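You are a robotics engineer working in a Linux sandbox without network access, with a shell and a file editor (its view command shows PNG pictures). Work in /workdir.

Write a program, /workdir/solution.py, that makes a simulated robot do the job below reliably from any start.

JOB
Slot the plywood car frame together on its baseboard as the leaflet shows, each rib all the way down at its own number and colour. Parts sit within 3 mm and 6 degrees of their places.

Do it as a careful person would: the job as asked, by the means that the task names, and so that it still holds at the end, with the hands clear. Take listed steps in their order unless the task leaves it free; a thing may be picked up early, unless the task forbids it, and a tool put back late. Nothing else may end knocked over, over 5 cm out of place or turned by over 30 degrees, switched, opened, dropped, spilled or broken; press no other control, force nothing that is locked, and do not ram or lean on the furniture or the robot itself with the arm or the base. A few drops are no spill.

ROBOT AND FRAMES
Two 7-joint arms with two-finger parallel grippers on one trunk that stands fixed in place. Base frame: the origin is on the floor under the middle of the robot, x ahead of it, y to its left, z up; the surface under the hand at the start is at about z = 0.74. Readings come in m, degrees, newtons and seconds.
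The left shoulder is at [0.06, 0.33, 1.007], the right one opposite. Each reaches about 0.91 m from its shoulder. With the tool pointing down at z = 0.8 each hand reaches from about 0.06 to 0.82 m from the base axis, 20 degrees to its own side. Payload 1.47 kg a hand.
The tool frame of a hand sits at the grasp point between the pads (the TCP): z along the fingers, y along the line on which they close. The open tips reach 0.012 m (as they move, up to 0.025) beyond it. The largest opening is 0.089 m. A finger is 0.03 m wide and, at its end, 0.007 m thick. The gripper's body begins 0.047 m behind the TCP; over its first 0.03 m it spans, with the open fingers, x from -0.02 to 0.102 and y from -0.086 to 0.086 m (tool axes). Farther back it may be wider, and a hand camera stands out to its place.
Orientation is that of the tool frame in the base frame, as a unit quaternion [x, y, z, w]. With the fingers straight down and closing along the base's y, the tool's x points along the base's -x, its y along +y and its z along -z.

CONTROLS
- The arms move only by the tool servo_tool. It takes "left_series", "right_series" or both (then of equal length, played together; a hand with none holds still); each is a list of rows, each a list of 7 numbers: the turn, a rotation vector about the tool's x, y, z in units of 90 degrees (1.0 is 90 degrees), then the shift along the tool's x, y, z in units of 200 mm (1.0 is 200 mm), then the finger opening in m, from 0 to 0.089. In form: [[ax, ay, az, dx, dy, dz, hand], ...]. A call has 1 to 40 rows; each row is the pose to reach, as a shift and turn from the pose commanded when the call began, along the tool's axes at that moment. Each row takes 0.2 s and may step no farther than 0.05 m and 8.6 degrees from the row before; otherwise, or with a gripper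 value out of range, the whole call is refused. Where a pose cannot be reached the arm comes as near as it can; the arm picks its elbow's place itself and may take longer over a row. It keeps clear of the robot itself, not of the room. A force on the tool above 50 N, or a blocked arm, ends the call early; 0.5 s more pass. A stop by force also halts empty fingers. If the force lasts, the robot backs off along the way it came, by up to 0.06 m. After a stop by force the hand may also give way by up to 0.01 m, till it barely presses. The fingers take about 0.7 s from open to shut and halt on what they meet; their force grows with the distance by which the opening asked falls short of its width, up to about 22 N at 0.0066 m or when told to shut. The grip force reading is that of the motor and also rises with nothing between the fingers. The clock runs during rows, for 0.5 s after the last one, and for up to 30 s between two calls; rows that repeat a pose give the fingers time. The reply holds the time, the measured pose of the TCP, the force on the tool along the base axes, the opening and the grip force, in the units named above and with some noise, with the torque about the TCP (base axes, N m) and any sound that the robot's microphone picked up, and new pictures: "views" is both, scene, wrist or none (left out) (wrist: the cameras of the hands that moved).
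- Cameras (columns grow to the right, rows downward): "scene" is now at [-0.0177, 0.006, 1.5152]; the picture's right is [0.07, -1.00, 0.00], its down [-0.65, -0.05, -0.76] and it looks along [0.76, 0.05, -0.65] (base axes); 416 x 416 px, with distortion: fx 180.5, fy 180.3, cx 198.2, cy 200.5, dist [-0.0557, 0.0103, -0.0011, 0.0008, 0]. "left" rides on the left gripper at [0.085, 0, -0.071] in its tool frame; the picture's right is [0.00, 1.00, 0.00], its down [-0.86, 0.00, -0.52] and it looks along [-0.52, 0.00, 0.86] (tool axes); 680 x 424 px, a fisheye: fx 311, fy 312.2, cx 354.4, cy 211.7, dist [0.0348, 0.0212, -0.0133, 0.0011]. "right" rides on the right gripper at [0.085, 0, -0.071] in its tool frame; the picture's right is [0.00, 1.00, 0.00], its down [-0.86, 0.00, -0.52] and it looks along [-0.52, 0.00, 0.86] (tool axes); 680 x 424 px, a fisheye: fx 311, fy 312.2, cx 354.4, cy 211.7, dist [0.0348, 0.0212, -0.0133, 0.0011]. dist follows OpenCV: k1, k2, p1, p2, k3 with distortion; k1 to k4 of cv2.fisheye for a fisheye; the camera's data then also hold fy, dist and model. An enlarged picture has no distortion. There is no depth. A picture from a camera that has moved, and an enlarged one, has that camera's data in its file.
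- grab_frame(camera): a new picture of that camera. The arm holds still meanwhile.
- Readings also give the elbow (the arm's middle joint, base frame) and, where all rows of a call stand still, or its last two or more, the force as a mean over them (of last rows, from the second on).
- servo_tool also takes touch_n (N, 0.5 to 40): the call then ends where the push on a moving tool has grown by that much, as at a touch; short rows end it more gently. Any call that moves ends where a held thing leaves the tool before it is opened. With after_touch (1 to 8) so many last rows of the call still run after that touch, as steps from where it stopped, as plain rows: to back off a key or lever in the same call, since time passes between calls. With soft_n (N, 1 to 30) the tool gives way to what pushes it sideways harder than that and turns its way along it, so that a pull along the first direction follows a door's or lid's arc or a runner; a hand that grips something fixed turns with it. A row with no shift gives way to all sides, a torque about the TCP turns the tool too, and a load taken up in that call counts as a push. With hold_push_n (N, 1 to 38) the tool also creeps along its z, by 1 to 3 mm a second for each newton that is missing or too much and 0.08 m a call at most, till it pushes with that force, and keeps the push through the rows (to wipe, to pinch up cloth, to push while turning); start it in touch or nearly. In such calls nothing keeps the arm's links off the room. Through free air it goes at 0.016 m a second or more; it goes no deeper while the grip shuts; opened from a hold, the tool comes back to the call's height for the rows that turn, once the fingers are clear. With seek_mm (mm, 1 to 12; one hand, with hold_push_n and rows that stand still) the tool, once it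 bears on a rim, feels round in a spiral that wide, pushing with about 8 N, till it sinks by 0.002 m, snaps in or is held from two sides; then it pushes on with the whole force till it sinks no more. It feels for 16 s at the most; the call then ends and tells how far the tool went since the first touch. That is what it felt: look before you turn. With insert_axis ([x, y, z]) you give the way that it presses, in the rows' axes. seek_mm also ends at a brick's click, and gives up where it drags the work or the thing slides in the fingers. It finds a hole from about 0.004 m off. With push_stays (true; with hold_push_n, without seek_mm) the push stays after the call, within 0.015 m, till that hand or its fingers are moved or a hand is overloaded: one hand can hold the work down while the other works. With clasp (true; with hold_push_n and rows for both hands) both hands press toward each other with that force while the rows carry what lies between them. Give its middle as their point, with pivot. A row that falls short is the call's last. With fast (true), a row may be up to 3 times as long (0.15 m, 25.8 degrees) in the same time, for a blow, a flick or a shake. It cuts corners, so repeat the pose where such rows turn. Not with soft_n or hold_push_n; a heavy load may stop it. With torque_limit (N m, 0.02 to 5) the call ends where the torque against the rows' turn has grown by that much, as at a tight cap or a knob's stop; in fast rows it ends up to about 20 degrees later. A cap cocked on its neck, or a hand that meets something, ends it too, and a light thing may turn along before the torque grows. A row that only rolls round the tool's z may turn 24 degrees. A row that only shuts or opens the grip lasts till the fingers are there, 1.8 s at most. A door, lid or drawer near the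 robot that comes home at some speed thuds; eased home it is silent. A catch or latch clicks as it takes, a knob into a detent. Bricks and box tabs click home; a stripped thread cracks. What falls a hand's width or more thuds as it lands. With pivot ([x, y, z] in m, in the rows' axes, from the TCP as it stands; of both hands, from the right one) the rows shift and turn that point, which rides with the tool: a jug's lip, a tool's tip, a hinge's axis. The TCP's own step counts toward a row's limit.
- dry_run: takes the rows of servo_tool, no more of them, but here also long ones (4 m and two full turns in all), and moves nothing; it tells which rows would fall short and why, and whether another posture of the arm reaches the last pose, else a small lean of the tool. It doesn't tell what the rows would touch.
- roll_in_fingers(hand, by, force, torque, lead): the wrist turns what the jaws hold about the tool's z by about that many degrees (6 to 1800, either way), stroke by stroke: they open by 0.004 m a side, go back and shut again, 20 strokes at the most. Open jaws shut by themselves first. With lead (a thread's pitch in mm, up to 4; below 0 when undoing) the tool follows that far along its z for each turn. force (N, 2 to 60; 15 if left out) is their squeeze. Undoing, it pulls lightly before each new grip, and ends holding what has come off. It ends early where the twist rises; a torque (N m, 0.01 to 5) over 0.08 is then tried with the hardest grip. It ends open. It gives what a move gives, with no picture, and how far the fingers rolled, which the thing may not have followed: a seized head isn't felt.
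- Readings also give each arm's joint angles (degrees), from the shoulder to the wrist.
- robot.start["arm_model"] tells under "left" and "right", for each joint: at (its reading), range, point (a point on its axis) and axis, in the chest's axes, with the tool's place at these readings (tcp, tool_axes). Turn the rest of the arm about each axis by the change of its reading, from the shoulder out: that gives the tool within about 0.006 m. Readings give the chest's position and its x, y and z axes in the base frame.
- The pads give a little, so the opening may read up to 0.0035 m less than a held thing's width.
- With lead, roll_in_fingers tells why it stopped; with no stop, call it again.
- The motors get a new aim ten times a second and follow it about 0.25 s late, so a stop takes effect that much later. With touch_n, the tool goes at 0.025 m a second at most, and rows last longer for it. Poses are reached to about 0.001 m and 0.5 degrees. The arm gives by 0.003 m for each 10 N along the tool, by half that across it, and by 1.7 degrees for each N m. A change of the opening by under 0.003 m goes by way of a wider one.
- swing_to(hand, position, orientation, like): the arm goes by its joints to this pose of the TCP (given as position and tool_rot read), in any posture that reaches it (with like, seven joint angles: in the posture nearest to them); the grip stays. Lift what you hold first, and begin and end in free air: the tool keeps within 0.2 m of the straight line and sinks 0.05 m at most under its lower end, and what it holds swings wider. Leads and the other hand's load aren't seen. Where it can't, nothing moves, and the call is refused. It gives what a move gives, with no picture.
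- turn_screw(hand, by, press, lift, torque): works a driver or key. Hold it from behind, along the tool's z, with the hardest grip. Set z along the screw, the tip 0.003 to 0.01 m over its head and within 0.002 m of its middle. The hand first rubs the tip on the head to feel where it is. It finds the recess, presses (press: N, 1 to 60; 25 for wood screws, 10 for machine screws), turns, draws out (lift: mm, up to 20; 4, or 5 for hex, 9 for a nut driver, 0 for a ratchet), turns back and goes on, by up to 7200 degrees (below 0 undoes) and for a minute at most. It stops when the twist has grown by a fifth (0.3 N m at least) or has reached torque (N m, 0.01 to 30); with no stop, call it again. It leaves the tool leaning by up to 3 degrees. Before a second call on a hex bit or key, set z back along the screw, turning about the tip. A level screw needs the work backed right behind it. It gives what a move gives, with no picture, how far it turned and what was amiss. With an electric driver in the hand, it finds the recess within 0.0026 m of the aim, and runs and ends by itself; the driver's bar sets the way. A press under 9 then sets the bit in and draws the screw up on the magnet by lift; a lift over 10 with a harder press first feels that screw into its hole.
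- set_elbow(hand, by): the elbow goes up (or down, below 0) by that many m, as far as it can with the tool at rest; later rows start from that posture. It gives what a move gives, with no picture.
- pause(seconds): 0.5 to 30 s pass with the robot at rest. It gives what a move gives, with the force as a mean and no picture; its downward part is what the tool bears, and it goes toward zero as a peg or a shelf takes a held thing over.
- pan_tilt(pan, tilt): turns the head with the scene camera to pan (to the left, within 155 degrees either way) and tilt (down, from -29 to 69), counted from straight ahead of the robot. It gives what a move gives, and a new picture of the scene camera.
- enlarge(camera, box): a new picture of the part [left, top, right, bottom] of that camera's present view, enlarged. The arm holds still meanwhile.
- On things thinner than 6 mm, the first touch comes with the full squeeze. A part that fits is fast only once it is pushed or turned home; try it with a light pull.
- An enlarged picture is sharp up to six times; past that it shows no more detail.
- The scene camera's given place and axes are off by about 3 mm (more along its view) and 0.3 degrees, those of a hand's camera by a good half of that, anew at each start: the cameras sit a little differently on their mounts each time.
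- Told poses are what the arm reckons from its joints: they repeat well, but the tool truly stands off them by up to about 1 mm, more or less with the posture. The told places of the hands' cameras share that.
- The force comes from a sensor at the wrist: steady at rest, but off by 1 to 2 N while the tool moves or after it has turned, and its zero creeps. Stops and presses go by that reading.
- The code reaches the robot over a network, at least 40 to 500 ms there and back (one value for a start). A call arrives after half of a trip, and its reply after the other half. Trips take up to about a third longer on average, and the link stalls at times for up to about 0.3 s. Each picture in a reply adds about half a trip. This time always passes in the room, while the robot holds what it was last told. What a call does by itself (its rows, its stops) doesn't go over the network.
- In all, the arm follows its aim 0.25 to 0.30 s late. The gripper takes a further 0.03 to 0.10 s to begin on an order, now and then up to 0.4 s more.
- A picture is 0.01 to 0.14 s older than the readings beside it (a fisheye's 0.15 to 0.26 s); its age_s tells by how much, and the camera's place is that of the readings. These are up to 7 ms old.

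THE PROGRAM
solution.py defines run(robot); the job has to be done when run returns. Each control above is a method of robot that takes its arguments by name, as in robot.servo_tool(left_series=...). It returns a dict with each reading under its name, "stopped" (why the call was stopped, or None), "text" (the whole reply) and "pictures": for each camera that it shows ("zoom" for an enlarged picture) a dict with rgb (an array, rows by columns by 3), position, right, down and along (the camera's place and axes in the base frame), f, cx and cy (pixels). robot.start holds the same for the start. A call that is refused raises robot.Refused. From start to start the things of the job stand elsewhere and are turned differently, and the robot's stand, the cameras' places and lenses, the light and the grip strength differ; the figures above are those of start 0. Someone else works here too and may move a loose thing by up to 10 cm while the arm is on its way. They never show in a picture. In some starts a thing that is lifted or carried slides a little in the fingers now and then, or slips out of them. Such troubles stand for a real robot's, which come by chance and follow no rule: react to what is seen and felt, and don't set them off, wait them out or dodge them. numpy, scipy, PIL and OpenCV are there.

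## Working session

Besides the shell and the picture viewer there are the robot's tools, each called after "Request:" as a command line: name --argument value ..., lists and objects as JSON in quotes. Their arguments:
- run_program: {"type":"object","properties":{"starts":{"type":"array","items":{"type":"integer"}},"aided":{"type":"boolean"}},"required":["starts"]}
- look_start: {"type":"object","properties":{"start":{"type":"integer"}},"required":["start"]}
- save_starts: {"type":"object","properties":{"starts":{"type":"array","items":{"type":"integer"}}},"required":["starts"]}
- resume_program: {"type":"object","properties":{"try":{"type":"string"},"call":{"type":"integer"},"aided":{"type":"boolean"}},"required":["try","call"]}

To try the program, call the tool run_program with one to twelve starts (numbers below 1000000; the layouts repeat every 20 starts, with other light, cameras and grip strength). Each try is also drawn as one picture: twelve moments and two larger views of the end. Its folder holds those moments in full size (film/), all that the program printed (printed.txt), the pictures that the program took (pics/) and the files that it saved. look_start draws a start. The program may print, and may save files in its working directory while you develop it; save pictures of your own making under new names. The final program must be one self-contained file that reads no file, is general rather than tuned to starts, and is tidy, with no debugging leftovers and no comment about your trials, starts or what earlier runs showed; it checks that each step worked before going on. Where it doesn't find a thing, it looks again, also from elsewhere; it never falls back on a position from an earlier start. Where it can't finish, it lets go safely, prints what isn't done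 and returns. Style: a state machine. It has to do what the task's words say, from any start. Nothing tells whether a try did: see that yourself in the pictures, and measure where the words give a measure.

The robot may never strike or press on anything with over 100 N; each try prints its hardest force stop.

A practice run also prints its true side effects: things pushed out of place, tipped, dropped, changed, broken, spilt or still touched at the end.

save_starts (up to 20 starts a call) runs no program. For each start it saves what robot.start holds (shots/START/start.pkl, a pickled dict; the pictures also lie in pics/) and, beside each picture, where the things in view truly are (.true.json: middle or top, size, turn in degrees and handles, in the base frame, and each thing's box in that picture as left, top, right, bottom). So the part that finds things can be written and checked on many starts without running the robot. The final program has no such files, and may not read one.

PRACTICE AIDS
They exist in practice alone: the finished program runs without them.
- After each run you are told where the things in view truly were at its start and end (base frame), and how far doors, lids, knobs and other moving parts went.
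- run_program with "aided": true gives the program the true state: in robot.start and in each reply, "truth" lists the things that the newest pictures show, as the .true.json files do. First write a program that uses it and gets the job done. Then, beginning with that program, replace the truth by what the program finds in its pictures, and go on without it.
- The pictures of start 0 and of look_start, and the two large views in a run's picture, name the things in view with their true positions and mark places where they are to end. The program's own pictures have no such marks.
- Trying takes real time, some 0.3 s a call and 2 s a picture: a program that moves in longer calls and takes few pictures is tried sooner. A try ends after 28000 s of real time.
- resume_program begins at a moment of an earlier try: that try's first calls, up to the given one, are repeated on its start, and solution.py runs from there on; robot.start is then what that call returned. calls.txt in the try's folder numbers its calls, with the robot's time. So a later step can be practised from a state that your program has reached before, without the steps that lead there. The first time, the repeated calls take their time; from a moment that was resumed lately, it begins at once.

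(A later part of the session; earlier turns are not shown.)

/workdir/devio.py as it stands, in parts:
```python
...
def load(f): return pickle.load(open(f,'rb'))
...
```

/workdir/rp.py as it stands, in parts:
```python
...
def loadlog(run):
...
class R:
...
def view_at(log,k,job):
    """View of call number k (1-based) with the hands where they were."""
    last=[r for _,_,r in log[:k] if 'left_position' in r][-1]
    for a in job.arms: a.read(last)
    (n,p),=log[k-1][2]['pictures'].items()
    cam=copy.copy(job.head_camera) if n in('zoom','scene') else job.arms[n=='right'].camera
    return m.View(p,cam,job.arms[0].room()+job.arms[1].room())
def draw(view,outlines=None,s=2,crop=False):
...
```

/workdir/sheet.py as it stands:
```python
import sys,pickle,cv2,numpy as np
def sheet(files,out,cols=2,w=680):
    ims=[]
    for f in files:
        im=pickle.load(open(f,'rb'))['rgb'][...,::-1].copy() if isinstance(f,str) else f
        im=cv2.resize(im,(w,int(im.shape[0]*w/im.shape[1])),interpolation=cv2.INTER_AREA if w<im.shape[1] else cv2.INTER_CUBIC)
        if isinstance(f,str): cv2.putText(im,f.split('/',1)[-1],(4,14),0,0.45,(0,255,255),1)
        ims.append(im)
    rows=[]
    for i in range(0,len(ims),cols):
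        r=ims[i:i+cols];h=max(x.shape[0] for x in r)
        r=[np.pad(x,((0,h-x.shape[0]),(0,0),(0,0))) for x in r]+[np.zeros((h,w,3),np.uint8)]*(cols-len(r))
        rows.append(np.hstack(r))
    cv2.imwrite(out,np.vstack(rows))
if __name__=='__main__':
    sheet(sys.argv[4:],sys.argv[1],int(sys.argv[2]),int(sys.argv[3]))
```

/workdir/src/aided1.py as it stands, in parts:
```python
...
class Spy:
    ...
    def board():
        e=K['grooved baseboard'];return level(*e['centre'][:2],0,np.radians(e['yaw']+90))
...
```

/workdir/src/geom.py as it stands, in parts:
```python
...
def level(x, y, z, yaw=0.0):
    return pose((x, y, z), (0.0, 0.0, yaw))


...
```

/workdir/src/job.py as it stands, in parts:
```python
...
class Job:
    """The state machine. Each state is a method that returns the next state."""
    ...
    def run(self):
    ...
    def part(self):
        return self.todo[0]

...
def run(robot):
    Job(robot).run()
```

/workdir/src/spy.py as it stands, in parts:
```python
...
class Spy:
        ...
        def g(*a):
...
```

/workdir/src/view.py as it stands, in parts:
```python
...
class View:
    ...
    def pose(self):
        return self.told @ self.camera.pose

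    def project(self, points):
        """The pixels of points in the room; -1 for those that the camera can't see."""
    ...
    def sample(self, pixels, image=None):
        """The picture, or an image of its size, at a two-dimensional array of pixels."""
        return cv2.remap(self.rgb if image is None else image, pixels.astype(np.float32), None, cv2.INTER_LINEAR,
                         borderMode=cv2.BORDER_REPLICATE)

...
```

```bash
cd /workdir; ls -la runs/018_start20 | head -12; grep -h "purple" runs/018_start20/dev.txt | head -12 | cut -c1-170; echo; grep yellow runs/018_start24/dev.txt | head -14 | cut -c1-190; echo; tail -9 runs/018_start25/dev.txt| cut -c1-170; echo; tail -22 runs/018_start28/dev.txt | cut -c1-170; for s in 26 27 31; do grep -B3 -A4 "did not go" runs/018_start$s/dev.txt | cut -c1-170; done
```

```text
total 1296
drwxr-xr-x  4 agent agent    4096 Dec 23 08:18 .
drwxr-xr-x 62 agent agent    4096 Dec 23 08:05 ..
-rw-r--r--  1 agent agent    6669 Jan  1  1970 calls.txt
-rw-r--r--  1 agent agent    8395 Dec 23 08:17 dev.txt
drwxr-xr-x  2 agent agent    4096 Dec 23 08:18 film
-rw-r--r--  1 agent agent 1043541 Jan  1  1970 film.png
-rw-r--r--  1 agent agent  163464 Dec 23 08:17 log.pkl.gz
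drwxr-xr-x  2 agent agent   12288 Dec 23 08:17 pics
-rw-r--r--  1 agent agent     559 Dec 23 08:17 printed.txt
-rw-r--r--  1 agent agent   66210 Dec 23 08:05 solution.py
   purple rib [0.2 0.6 -0.0 0.1 0.0]
246-253 391s locate>grasp purple r sh[0.94] part[0.3 0.7 0.5 0.1 0.1]
253-255 397s grasp>lift purple r sh[] w=0.0059 up=4.3 lean=40
255-256 400s lift>carry purple r sh[] part[1.3 -0.3 -131.5 0.1 0.1]
256-257 405s carry>align purple r sh[]
257-260 406s align>EXC purple r sh[0.73, 0.31, 0.31] part[1.5 0.9 -1.7 0.2 0.4] board[-0.3 1.1 -0.1 0.1 0.0]
Trouble: the purple rib is not in the fingers as expected.
260-261 407s recover>carry purple r sh[]
261-262 408s carry>align purple r sh[]
262-265 409s align>EXC purple r sh[0.74, 0.32, 0.32] part[0.5 1.2 -0.7 0.1 0.6] board[-0.2 1.3 -0.2 0.1 0.0]
Trouble: the purple rib is not in the fingers as expected.
265-266 411s recover>carry purple r sh[]

   yellow rib [0.4 0.7 -0.4 0.0 0.0]
144-150 238s locate>grasp yellow r sh[0.84] part[0.8 0.5 0.5 -0.0 0.4]
150-152 244s grasp>lift yellow r sh[] w=0.0061 up=1.8 lean=10
152-153 248s lift>carry yellow r sh[] part[0.8 -0.5 -130.5 -0.0 0.4]
153-154 250s carry>align yellow r sh[]
154-162 256s align>insert yellow r sh[0.84, 0.75, 0.84, 0.82] part[2.1 0.6 -0.3 0.1 -0.9] board[0.7 0.6 -0.4 0.1 0.0]
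162-163 264s insert>release yellow r sh[] short=-0.1 F=[2.1 0.9 0.1]
163-165 266s release>verify yellow r sh[]
165-169 269s verify>search yellow r sh[0.43] part[1.8 1.6 0.1 0.1 0.0] board[0.7 0.6 0.0 0.1 0.0] seat[0.0 0.0 -0.4][0.0 -0.0 0.0]
169-182 283s search>locate yellow r sh[0.74, 0.74, 0.74, 0.73, 0.74, 0.74] part[0.4 0.9 -0.2 0.2 0.1]
182-189 296s locate>verify yellow r sh[0.66] part[0.5 1.0 -0.4 0.1 0.5]
189-193 299s verify>search yellow r sh[0.45] part[0.5 1.0 -0.4 0.1 0.5] board[0.7 0.6 0.0 0.1 0.0] seat[-1.3 -0.2 -0.9][0.5 0.0 0.1]
193-206 313s search>locate yellow r sh[0.72, 0.74, 0.72, 0.73, 0.72, 0.17] part[0.5 0.9 -0.5 0.2 0.3]
206-213 326s locate>verify yellow r sh[0.64] part[0.8 1.0 0.0 0.1 0.7]

203-204 387s lift>carry green l sh[] part[0.8 -0.4 -131.5 -0.2 0.1]
   STOP 205 390.1 stopped in row 10 (left hand): the held thing left the tool; the commanded pose is now the
204-205 390s carry>EXC green l sh[]
Trouble: the left arm was stopped on its way.
205-207 393s recover>search green l sh[]
207-220 411s search>locate green l sh[0.7, 0.7, 0.7, 0.19, 0.2, 0.7] part[0.7 0.1 0.1 -0.1 -0.2]
220-220 411s locate>EXC green l sh[] part[0.7 0.1 0.1 -0.1 -0.2]
Not finished, because no hand can get at the green rib. Not in place: green rib, teal rib, blue rib, purple rib, black rib.
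220-223 423s give_up>None green l sh[]

295-296 485s insert>release purple r sh[] short=0.1 F=[ 0.  -0.1  0.6]
296-298 488s release>verify purple r sh[]
The purple rib is in its place.
298-302 491s verify>locate purple r sh[0.75, 0.58] part[-1.5 0.1 0.1 0.3 0.1] board[-0.7 -0.7 -0.3 0.1 0.0] seat[0.4 -0.2 -0.1][-0.1 -0.1 0.2]
302-309 500s locate>grasp black l sh[0.81] part[-1.7 -0.1 -0.0 -0.1 0.2]
309-311 507s grasp>lift black l sh[] w=0.0061 up=-5.2 lean=0
   STOP 312 509.7 stopped in row 11 (left hand): the held thing left the tool; the commanded pose is now the
311-312 510s lift>EXC black l sh[] part[-8.7 -1.1 -0.0 -0.1 0.2]
Trouble: the left arm was stopped on its way.
312-315 513s recover>search black l sh[]
315-328 528s search>locate black l sh[0.9, 0.9, 0.9, 0.9, 0.91, 0.9] part[-1.8 -0.9 -0.4 -0.2 0.2]
328-335 542s locate>grasp black l sh[0.88] part[-1.8 -0.8 0.1 -0.2 0.3]
335-337 549s grasp>lift black l sh[] w=0.0061 up=-5.1 lean=0
337-338 552s lift>carry black l sh[] part[-0.8 0.2 -102.9 -0.2 -3.7]
   STOP 339 554.3 stopped in row 7 (left hand): the held thing left the tool; the commanded pose is now the 
338-339 554s carry>EXC black l sh[]
Trouble: the left arm was stopped on its way.
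339-341 556s recover>search black l sh[]
341-354 572s search>locate black l sh[0.19, 0.21, 0.24, 0.83, 0.84, 0.23] part[-1.3 -0.4 -0.7 0.4 0.1]
354-354 572s locate>EXC black l sh[] part[-1.3 -0.4 -0.7 0.4 0.1]
Not finished, because no hand can get at the black rib. Not in place: black rib.
354-357 583s give_up>None black l sh[]
206-207 353s carry>align teal r sh[]
207-211 356s align>insert teal r sh[0.82, 0.93] part[-2.0 -0.7 3.9 0.2 0.2] board[-0.8 0.2 -0.7 0.1 0.0]
211-213 367s insert>EXC teal r sh[] short=107.9 F=[ 0.3  0.1 -0.4]
Trouble: the teal rib did not go into its slots.
213-214 368s recover>carry teal r sh[]
214-215 369s carry>align teal r sh[]
215-219 373s align>insert teal r sh[0.81, 0.94] part[-1.9 0.0 2.1 -0.8 -0.5] board[-0.9 0.1 -0.6 0.2 0.0]
219-221 384s insert>release teal r sh[] short=0.3 F=[ 0.2 -0.6  0.2]
181-182 325s carry>align green l sh[]
182-190 332s align>insert green l sh[0.83, 0.83, 0.84, 0.78] part[-0.1 -0.1 1.3 -0.0 -0.9] board[-0.1 -0.1 -0.0 -0.1 0.0]
190-193 345s insert>EXC green l sh[] short=104.0 F=[ 0.2 -0.3 -0.5]
Trouble: the green rib did not go into its slots.
193-194 346s recover>carry green l sh[]
194-195 348s carry>align green l sh[]
195-203 355s align>insert green l sh[0.87, 0.81, 0.87, 0.81] part[0.5 -0.9 2.9 -0.0 -0.9] board[0.0 -0.5 -0.1 -0.1 0.0]
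203-205 365s insert>release green l sh[] short=2.0 F=[-1.6  0.9  7.4]
205-206 315s carry>align green l sh[]
206-214 320s align>insert green l sh[0.84, 0.91, 0.84, 0.93] part[0.5 1.2 1.7 -0.5 0.2] board[1.1 1.8 -0.2 -0.1 0.0]
214-217 332s insert>EXC green l sh[] short=104.4 F=[-0.4  0.2 -0.6]
Trouble: the green rib did not go into its slots.
217-218 333s recover>carry green l sh[]
218-219 334s carry>align green l sh[]
219-223 337s align>insert green l sh[0.83, 0.92] part[0.2 1.9 4.0 0.0 -0.8] board[1.0 1.8 -0.5 -0.1 0.0]
223-225 347s insert>release green l sh[] short=0.2 F=[-0.3  0.2 -0.1]
```

```bash
cd /workdir; cat > t16.py <<'E'
from rp import *
ims=[]
for run in('018_start25','018_start28'):
    st,log=loadlog(run);P=[(k+1,r['pictures']) for k,(n,_,r) in enumerate(log) if r.get('pictures')]
    for k,p in (P[-4],P[-3],P[-1]): ims.append(list(p.values())[0]['rgb'][...,::-1].copy())
    print([e for e in log[P[-1][0]-1][2]['truth'] if 'green' in e['name'] or 'black' in e['name'] or 'blue' in e['name']])
sheet(ims,'v/a.png',3,620)
E
python t16.py
```

```text
[{'name': 'green taped rib', 'centre': [0.609, 0.307, 0.807], 'size': [0.132, 0.006, 0.089], 'yaw': 0.0, 'tilt': 11, 'foot_top_z': [0.751, 0.863]}, {'name': 'blue taped rib', 'centre': [0.635, 0.295, 0.797], 'size': [0.136, 0.006, 0.09], 'yaw': 0.0, 'tilt': 8, 'foot_top_z': [0.752, 0.842]}, {'name': 'black taped rib', 'centre': [0.635, 0.39, 0.784], 'size': [0.116, 0.006, 0.064], 'yaw': 0.0, 'tilt': 0, 'foot_top_z': [0.752, 0.816]}]
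[{'name': 'green taped rib', 'centre': [0.451, 0.034, 0.816], 'size': [0.132, 0.006, 0.089], 'yaw': 0.0, 'tilt': 0, 'foot_top_z': [0.772, 0.861]}, {'name': 'blue taped rib', 'centre': [0.451, 0.114, 0.817], 'size': [0.136, 0.006, 0.09], 'yaw': 0.0, 'tilt': 0, 'foot_top_z': [0.772, 0.862]}, {'name': 'black taped rib', 'centre': [0.471, 0.294, 0.767], 'size': [0.116, 0.006, 0.064], 'yaw': 0.0, 'tilt': 90, 'foot_top_z': [0.764, 0.77]}]
```

View /workdir/v/a.png

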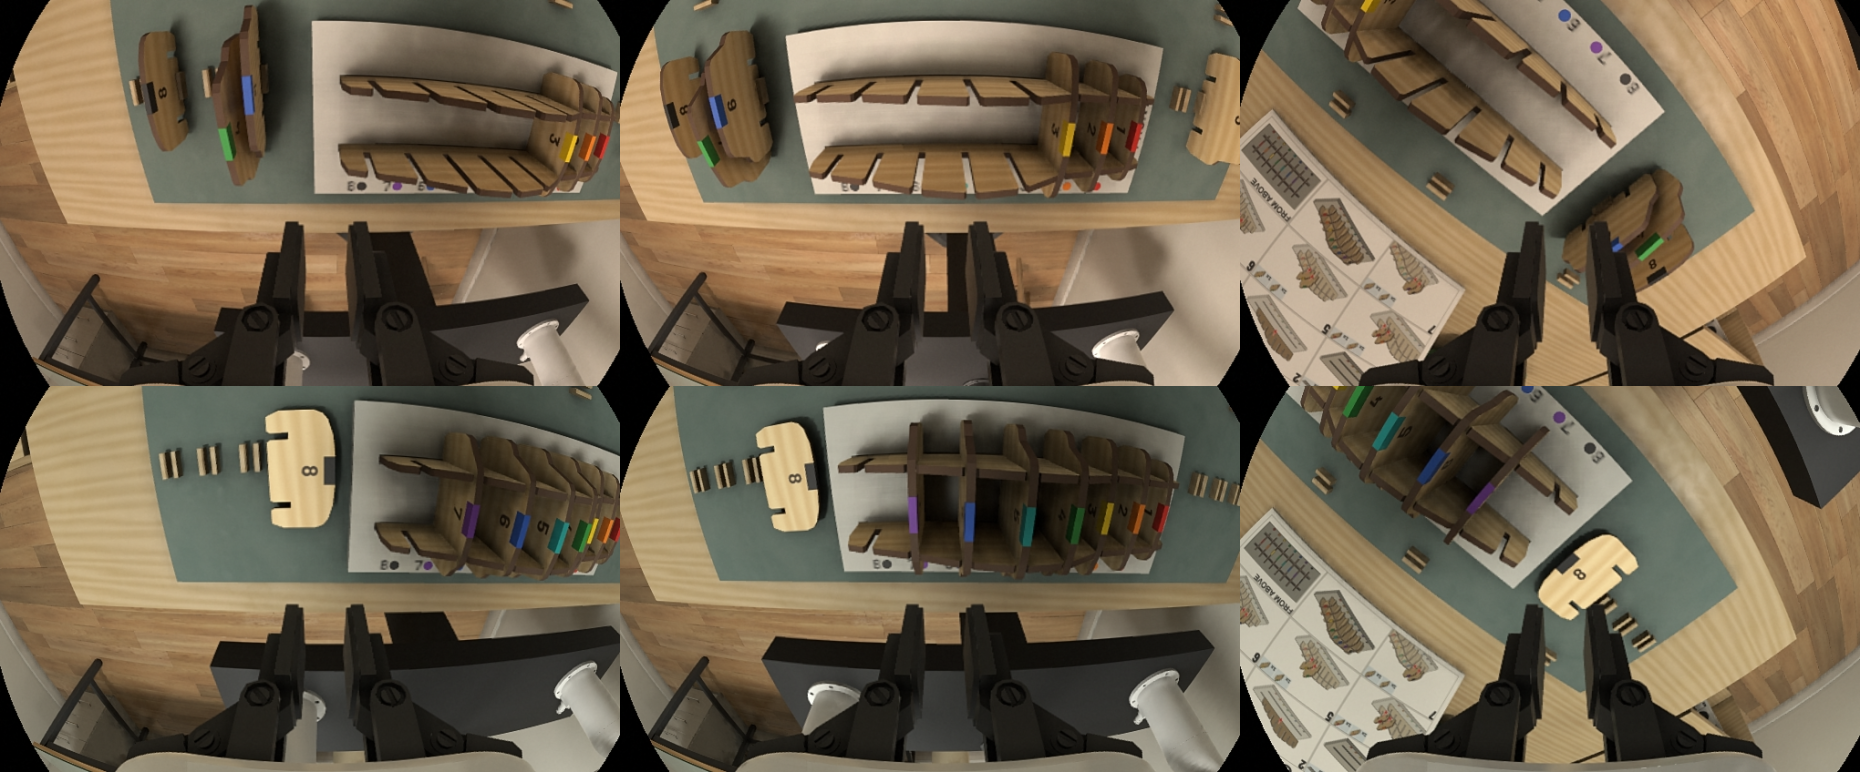

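```bash
cd /workdir; cat > t17.py <<'E'
from rp import *
ims=[]
def grab(run,upto):
    rec=[];_f=m.fit
    def f(views,*a,**k):
        r=_f(views,*a,**k);rec.append((views,f.outlines,[[o.view is v and len(o.points) for o in f.outlines] for v in views],r,[draw(v,f.outlines,s=2 if v.rgb.shape[0]<500 else 1.5,crop=True) for v in views] if J[0].spy.n>=upto else None));return r
    m.fit=f;J=[];m.HOOK=lambda j,s:J.append(j);os.chdir('/tmp');m.__dict__.pop('print',None)
    try: m.run(R(run,upto))
    except End: pass
    os.chdir('/workdir');m.fit=_f
    return [r for r in rec if r[-1]]
if __name__=='__main__':
  for a in sys.argv[1:]:
    run,k,*sel=a.split(':');rec=grab(run,int(k));print(a,[(r[2],r[3]) for r in rec])
    for i in map(int,sel): ims+=rec[i][-1]
  sheet(ims,'v/a.png',min(3,len(ims)),620)
E
time python t17.py 018_start20:260:2 018_start24:169:0
```

```text
Trouble: the purple rib is not in the fingers as expected.
018_start20:260:2 [([[890]], [np.float64(0.729608938547486)]), ([[1113]], [np.float64(0.259391771019678)]), ([[29, False], [False, 95]], [np.float64(0.31007751937984496)]), ([[29, False], [False, 96]], [np.float64(0.3076923076923077)])]
018_start24:169:0 [([[785]], [np.float64(0.42658227848101266)])]
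real	1m6.634s
user	1m2.387s
sys	0m4.172s
```

View /workdir/v/a.png

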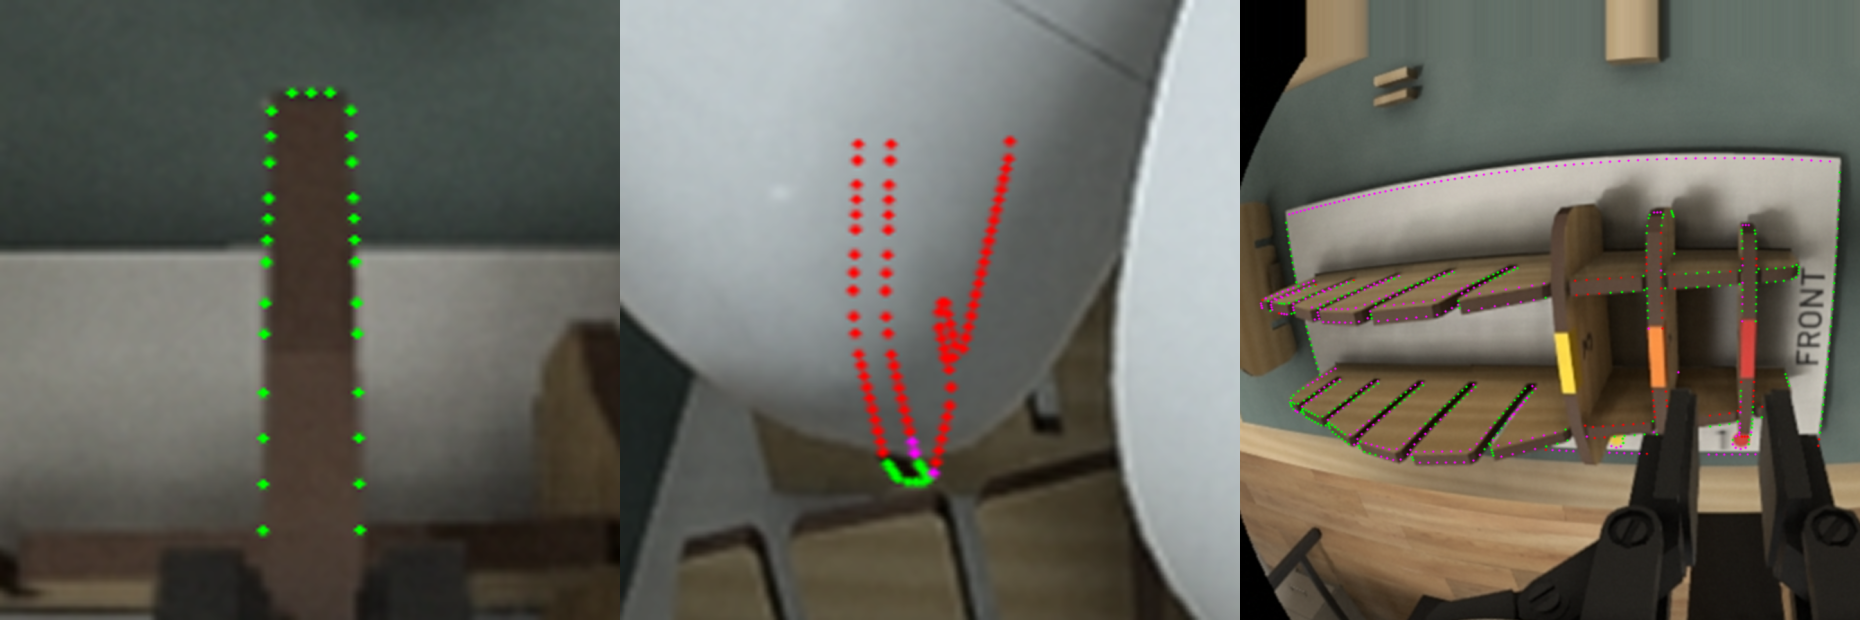

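```bash
cd /workdir; python - <<'E'
import gzip,pickle,numpy as np,re,glob
def L(r): return pickle.load(gzip.open(f'runs/{r}/log.pkl.gz'))
for r,a,b in(('018_start26',211,213),('018_start27',190,193),('018_start31',214,217),('018_start27',203,205),('018_start24',162,163)):
    st,log=L(r)
    for n,kw,x in log[a-1:b]:
        h='left' if 'left_series' in kw else 'right'
        if n=='servo_tool': print(r,len(kw[h+'_series']),x[h+'_position'],x[h+'_wrist_force'],x[h+'_torque'],(x['stopped'] or '')[:60])
    print([ (e['name'][:5],e['centre'],e.get('tilt')) for e in log[a-1][2]['truth'] if 'prof' in e['name'] or 'gro' in e['name']])
D=[]
for f in glob.glob('runs/018_*/dev.txt'):
    for l in open(f):
        if 'align>insert' in l:
            p,b=[np.array(x.split(),float) for x in re.findall(r'(?:part|board)\[(.*?)\]',l)];D.append([l.split()[3],*(p[:2]-b[:2]),p[2],p[3]-b[3],p[4]])
for n in 'first second red orange yellow green teal blue purple black'.split():
    d=np.array([x[1:] for x in D if x[0]==n]);print(n,len(d),d.mean(0).round(1),d.std(0).round(1),abs(d).max(0).round(1))
print(st['arm_model']['left']['range'],st['arm_model']['left']['point'],st['arm_model']['left']['tcp'])
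E
grep -h "insert>rel" runs/018_*/dev.txt | sed 's/.*short=//' | sort -n | awk 'NR%6==0' | tr '\n' ';'
```

```text
018_start26 2 [0.5459, 0.0254, 0.969] [-0.3, 0.1, -0.8] [-0.01, -0.04, 0.01] 
018_start26 40 [0.547, 0.0253, 0.8816] [0.3, -0.2, 0.0] [-0.01, 0.01, -0.01] stopped in row 39 (right hand): the force on the tool change
018_start26 8 [0.5459, 0.0251, 0.9701] [0.3, 0.1, -0.4] [-0.01, 0.05, 0.0] 
[('side ', [0.516, 0.005, 0.815], 0), ('side ', [0.584, 0.005, 0.815], 0), ('groov', [0.55, 0.005, 0.762], 0)]
018_start27 1 [0.5994, 0.0858, 0.9592] [0.1, 0.1, -0.2] [-0.02, 0.02, 0.01] 
018_start27 40 [0.5993, 0.0853, 0.8616] [-1.1, 0.7, 3.5] [0.05, -0.06, 0.02] 
018_start27 3 [0.5994, 0.0848, 0.8618] [0.2, 0.5, 0.5] [0.01, -0.01, 0.0] stopped in row 3 (left hand): the force on the tool changed 
018_start27 9 [0.5989, 0.0859, 0.9616] [0.2, -0.3, -0.5] [0.03, 0.02, -0.01] 
[('side ', [0.566, 0.105, 0.815], 0), ('side ', [0.634, 0.106, 0.815], 0), ('groov', [0.6, 0.105, 0.762], 0)]
018_start31 2 [0.5505, -0.0139, 0.9582] [-0.1, 0.2, -0.1] [-0.02, -0.01, 0.0] 
018_start31 40 [0.5512, -0.0151, 0.8606] [0.4, -0.2, 2.6] [0.11, 0.15, -0.01] 
018_start31 3 [0.5511, -0.0151, 0.8606] [-0.1, 0.3, 0.9] [-0.01, 0.05, -0.01] stopped in row 3 (left hand): the force on the tool changed 
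018_start31 9 [0.5505, -0.0144, 0.9603] [-0.4, 0.2, -0.6] [-0.03, -0.06, 0.01] 
[('side ', [0.516, 0.005, 0.815], 0), ('side ', [0.584, 0.005, 0.815], 0), ('groov', [0.55, 0.005, 0.762], 0)]
018_start27 2 [0.599, 0.0852, 0.9625] [-0.1, -0.3, -0.7] [0.05, -0.01, 0.0] 
018_start27 40 [0.5994, 0.0855, 0.8633] [0.5, 0.1, -0.3] [-0.02, -0.05, 0.01] 
018_start27 3 [0.5996, 0.0848, 0.8613] [-1.6, 0.9, 7.4] [0.04, -0.09, 0.0] 
[('side ', [0.566, 0.105, 0.815], 0), ('side ', [0.634, 0.105, 0.815], 0), ('groov', [0.6, 0.105, 0.762], 0)]
018_start24 2 [0.5981, 0.0951, 0.923] [-0.3, 0.0, -0.4] [0.0, -0.04, 0.0] 
018_start24 35 [0.5991, 0.094, 0.8423] [2.1, 0.9, 0.1] [-0.03, -0.1, -0.02] stopped in row 35 (right hand): the force on the tool change
[('side ', [0.566, 0.155, 0.815], 0), ('side ', [0.634, 0.155, 0.815], 0), ('groov', [0.6, 0.155, 0.762], 0)]
first 12 [ 0.1  0.  -0.8  0.   0.1] [0.3 0.7 0.8 0.1 0.1] [0.7 1.4 2.2 0.2 0.2]
second 12 [-0.1 -0.2 -1.   0.   0.2] [0.2 0.6 0.7 0.2 0.1] [0.5 1.8 2.1 0.3 0.3]
red 12 [-0.4  0.1  0.1 -0.1  0. ] [0.3 0.4 0.7 0.2 0.4] [1.  0.7 1.7 0.3 0.8]
orange 12 [ 0.1  0.   0.3 -0.2  0.1] [0.5 0.4 0.4 0.3 0.3] [1.4 0.6 0.9 1.2 0.8]
yellow 12 [-0.  -0.1  0.  -0.1  0.1] [0.5 0.4 0.4 0.2 0.3] [1.4 0.9 0.8 0.7 0.9]
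green 12 [-0.1 -0.   0.7 -0.  -0.1] [0.4 0.4 1.6 0.2 0.5] [0.8 0.8 4.  0.4 0.9]
teal 11 [-0.7  0.2  3.  -0.1  0.2] [1.  1.1 2.1 0.3 0.3] [3.1 2.7 5.  1.  0.7]
blue 10 [-0.2 -0.1  1.5 -0.   0.1] [0.6 0.4 2.4 0.2 0.3] [1.1 0.8 6.2 0.4 0.6]
purple 8 [-0.4  0.   0.8  0.  -0. ] [0.5 0.1 1.5 0.1 0.7] [1.2 0.2 4.1 0.3 1.8]
black 7 [-0.  -0.4  0.1  0.   0.2] [0.5 0.6 0.5 0.2 0.4] [0.8 0.9 0.8 0.3 0.8]
[[-175.0, 175.0], [-116.0, 118.0], [-175.0, 175.0], [-3.0, 181.0], [-175.0, 175.0], [-95.0, 178.0], [-175.0, 175.0]] [[0.06, 0.33, 0.0], [0.06, 0.33, 0.0], [-0.0145, 0.4606, 0.2515], [0.0289, 0.4416, 0.2742], [0.3321, 0.2782, 0.3426], [0.3321, 0.2782, 0.3426], [0.3967, 0.2381, 0.2456]] [0.3967, 0.2382, 0.0958]
-0.5 F=[-0.2  0.2  0.5];-0.3 F=[-0.1  0.4  0.3];-0.2 F=[0.1 0.2 0.3];-0.1 F=[0.1 0.  0.5];0.1 F=[ 0.1  0.1 -0.1];0.1 F=[-0.4  0.1  0.2];0.2 F=[-0.1  0.1  0.1];0.2 F=[-0.4  0.5  0. ];0.2 F=[0.1 0.6 0.3];0.3 F=[-0.3  0.1  0.4];0.3 F=[0.3 0.  0.1];0.4 F=[0.1 0.7 0.2];0.5 F=[-0.3 -0.1  0.5];0.6 F=[-0.8 -0.1  0.6];0.8 F=[-0.3  0.  -0.5];1.3 F=[ 0.1 -0.1  0.1];2.0 F=[-1.6  0.9  7.4];
```

```bash
cd /workdir; grep -h "align>insert \(teal\|blue\|green\)" runs/018_*/dev.txt /dev/null -H | awk '{print $1,$4,$0}' | sed 's/runs.018_//; s/.dev.txt//' | awk '{print $1,$2}' > /tmp/k; grep -h "align>insert \(teal\|blue\|green\)" runs/018_*/dev.txt | sed 's/.*part\[//; s/\].*//' | paste /tmp/k - | awk '$5>3.5'; cat > rs.py <<'E'
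"""Rebuilds the job's state at an align/verify step from a log without replaying the vision."""
from rp import *
import re
def state(run,k,name):
    st,log=loadlog(run);r=R.__new__(R);r.start=st;j=m.Job(r)
    cams=[[np.array(x.split(),float) for x in re.findall(r'\[(.*?)\]',l)] for l in open(f'/workdir/runs/{run}/dev.txt') if l.startswith('   cam')]
    for c,(p,t,w) in zip((j.arms[0].camera,j.arms[1].camera,j.head_camera),cams): c.pose=m.pose(p*1e-3,np.radians(t));c.white=w
    T={}
    for _,_,x in log[:k]:
        for e in x.get('truth',[]): T[e['name']]=e
    j.board.pose=m.level(*T['grooved baseboard']['centre'][:2],.772)
    while not j.todo[0].name.startswith(name):
        p=j.todo.pop(0);j.board.pieces.append((p.shape,p.seat))
    e=T[name+' taped rib'];j.part.pose=m.level(*e['centre'][:2],e['centre'][2]-j.part.shape.middle[2])
    return j,log,e
E
```

```text
start20:207-211 teal	0.1 -0.3 4.5 0.3 0.2
start26:207-211 teal	-2.0 -0.7 3.9 0.2 0.2
start26:238-242 blue	-0.7 -0.3 6.2 -0.1 -0.5
start27:247-251 teal	-0.2 -0.4 5.0 -0.1 0.3
start27:270-274 blue	-1.2 -0.6 6.1 -0.1 0.1
start28:235-239 teal	-0.7 -0.1 4.2 -0.0 0.5
start29:234-238 teal	-2.6 -0.9 3.6 -0.3 0.7
start30:207-211 teal	-1.4 1.0 4.2 0.0 0.3
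start31:219-223 green	0.2 1.9 4.0 0.0 -0.8
```

```bash
cd /workdir; time python t17.py 018_start26:211:2
```

```text
018_start26:211:2 []Traceback (most recent call last):
  File "/workdir/t17.py", line 15, in <module>
    for i in map(int,sel): ims+=rec[i][-1]
                                ~~~^^^
IndexError: list index out of range

real	0m30.978s
user	0m28.890s
sys	0m2.065s
```

View /workdir/v/a.png

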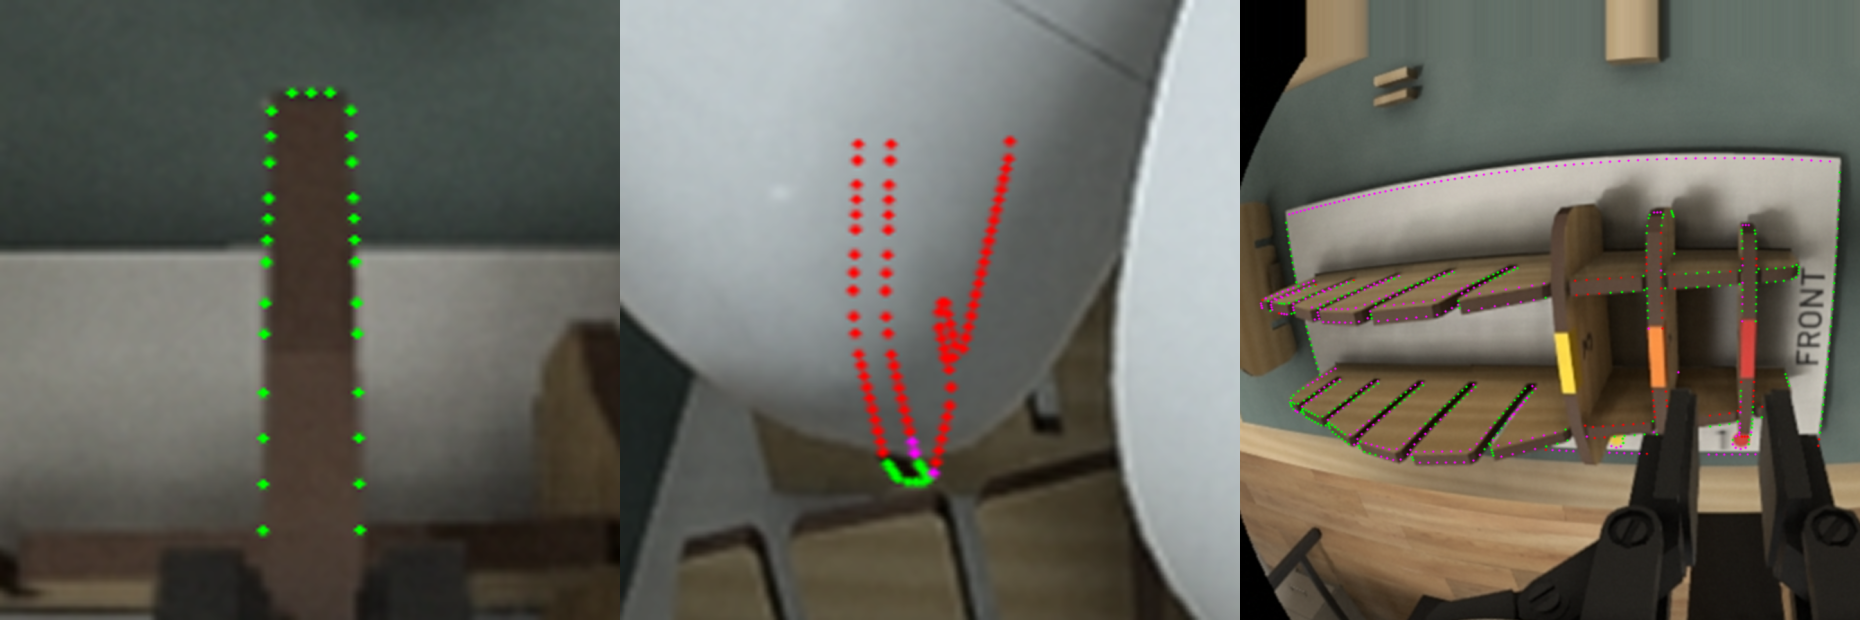

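```bash
cd /workdir; cat > lean.py <<'E'
import gzip,pickle,numpy as np,re,glob,sys
def L(r): return pickle.load(gzip.open(f'{r}/log.pkl.gz'))
for r in sorted(glob.glob(f'runs/{sys.argv[1]}_*')):
    st,log=L(r);out=[]
    for l in open(r+'/dev.txt'):
        if 'verify>' in l:
            k=int(l.split()[0].split('-')[1]);T=log[k-1][2]['truth'];b=[e for e in T if 'groo' in e['name']]
            if not b: continue
            b=b[0]['centre'];P=sorted([(e['centre'][0]-b[0],e.get('tilt',0)) for e in T if 'prof' in e['name'] and abs(e['centre'][1]-b[1])<.02])
            out.append(l.split()[3][:3]+':'+','.join('%d/%d'%(round((x-np.sign(x)*.034)*1e3),t) for x,t in P))
    print(r[-7:],' '.join(out[1:12]))
E
python lean.py 018
```

```text
start20 sec:0/0,0/0 red:0/0,0/0 ora:0/0,0/0 yel:0/0,0/0 gre:0/0,0/0 tea:0/0,0/0 blu:0/0,0/0
start21 sec:0/0,0/0 red:0/0,0/0 ora:0/0,0/0 yel:0/0,0/0 gre:0/0,0/0 tea:0/0,0/0 blu:0/0,0/0 pur:0/0,0/0 bla:0/0,0/0
start22 sec:0/0,0/0 red:0/0,0/0 ora:0/0,0/0 yel:0/0,0/0 gre:0/0,0/0 tea:0/0,0/0 blu:0/0,0/0 pur:0/0,0/0 bla:0/0,0/0
start23 sec:0/0,0/0 red:0/0,0/0 ora:0/0,0/0 yel:0/0,0/0 gre:0/0,0/0 tea:0/0,0/0 blu:0/0,0/0 pur:0/0,0/0 pur:0/0,0/0 bla:0/0,0/0
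start24 sec:0/0,0/0 red:0/0,0/0 ora:0/0,0/0 yel:-2/2,-2/2 yel:-2/2,-2/2 yel:-2/2,-2/2 yel:-2/2,-2/2 yel:-2/2,-2/2
start25 sec:0/0,0/0 red:0/0,0/0 ora:0/0,0/0 yel:0/0,0/0
start26 sec:0/0,0/0 red:0/0,0/0 ora:0/0,0/0 yel:0/0,0/0 gre:0/0,0/0 tea:0/0,0/0 blu:0/0,0/0 pur:0/0,-1/1 pur:0/0,-1/1 bla:0/0,0/0
start27 sec:0/0,0/0 red:0/0,0/0 ora:0/0,0/0 yel:0/0,0/0 gre:0/0,0/0 tea:0/0,0/0 blu:0/0,0/0
start28 sec:0/0,0/0 red:0/0,0/0 ora:0/0,0/0 yel:0/0,0/0 gre:0/0,0/0 tea:0/0,0/0 blu:0/0,0/0 pur:0/0,0/0
start29 sec:0/0,0/0 red:0/0,0/0 ora:0/0,0/0 yel:0/0,0/0 gre:0/0,0/0 tea:2/2,2/2 blu:3/3,3/3 pur:2/2,2/2 bla:3/3,3/3
start30 sec:0/0,0/0 red:0/0,0/0 ora:0/0,0/0 yel:0/0,0/0 gre:0/0,0/0 tea:0/0,0/0 blu:0/0,0/0 pur:0/0,0/0 bla:0/0,0/0
start31 sec:0/0,0/0 red:0/0,0/0 ora:0/0,0/0 yel:0/0,0/0 gre:0/0,0/0 tea:0/0,0/0 blu:0/0,0/0 pur:0/0,0/0 bla:0/0,0/0
```

```bash
cd /workdir; cp -r src src_018; cat > t18.py <<'E'
from rs import *
# top view of empty holders, rectified
j,log,e=state('018_start21',290,'black')
P=[k+1 for k,(n,_,r) in enumerate(log) if n=='grab_frame'];ims=[]
for k in P[-4:-3]+P[-9:-7]:
    v=view_at(log,k,j);bx,by=j.board.pose[:2,3]
    s=np.sign(v.pose[1,3]-by);g=np.stack(np.meshgrid(bx+np.arange(0,.18,.0003),by+s*np.arange(.22,.34,.0003),[.764]),-1)[:,:,0]
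    im=v.sample(v.project(g.reshape(-1,3)).reshape(*g.shape[:2],2)).astype(np.uint8)[...,::-1].copy()
    for x in np.arange(0,.18,.01): cv2.line(im,(int(x/.0003),0),(int(x/.0003),8),(0,255,255))
    for y in np.arange(0,.12,.01): cv2.line(im,(0,int(y/.0003)),(8,int(y/.0003)),(0,255,255))
    ims.append(im)
sheet(ims,'v/a.png',3,600)
E
python t18.py
```

```text
(no output)
```

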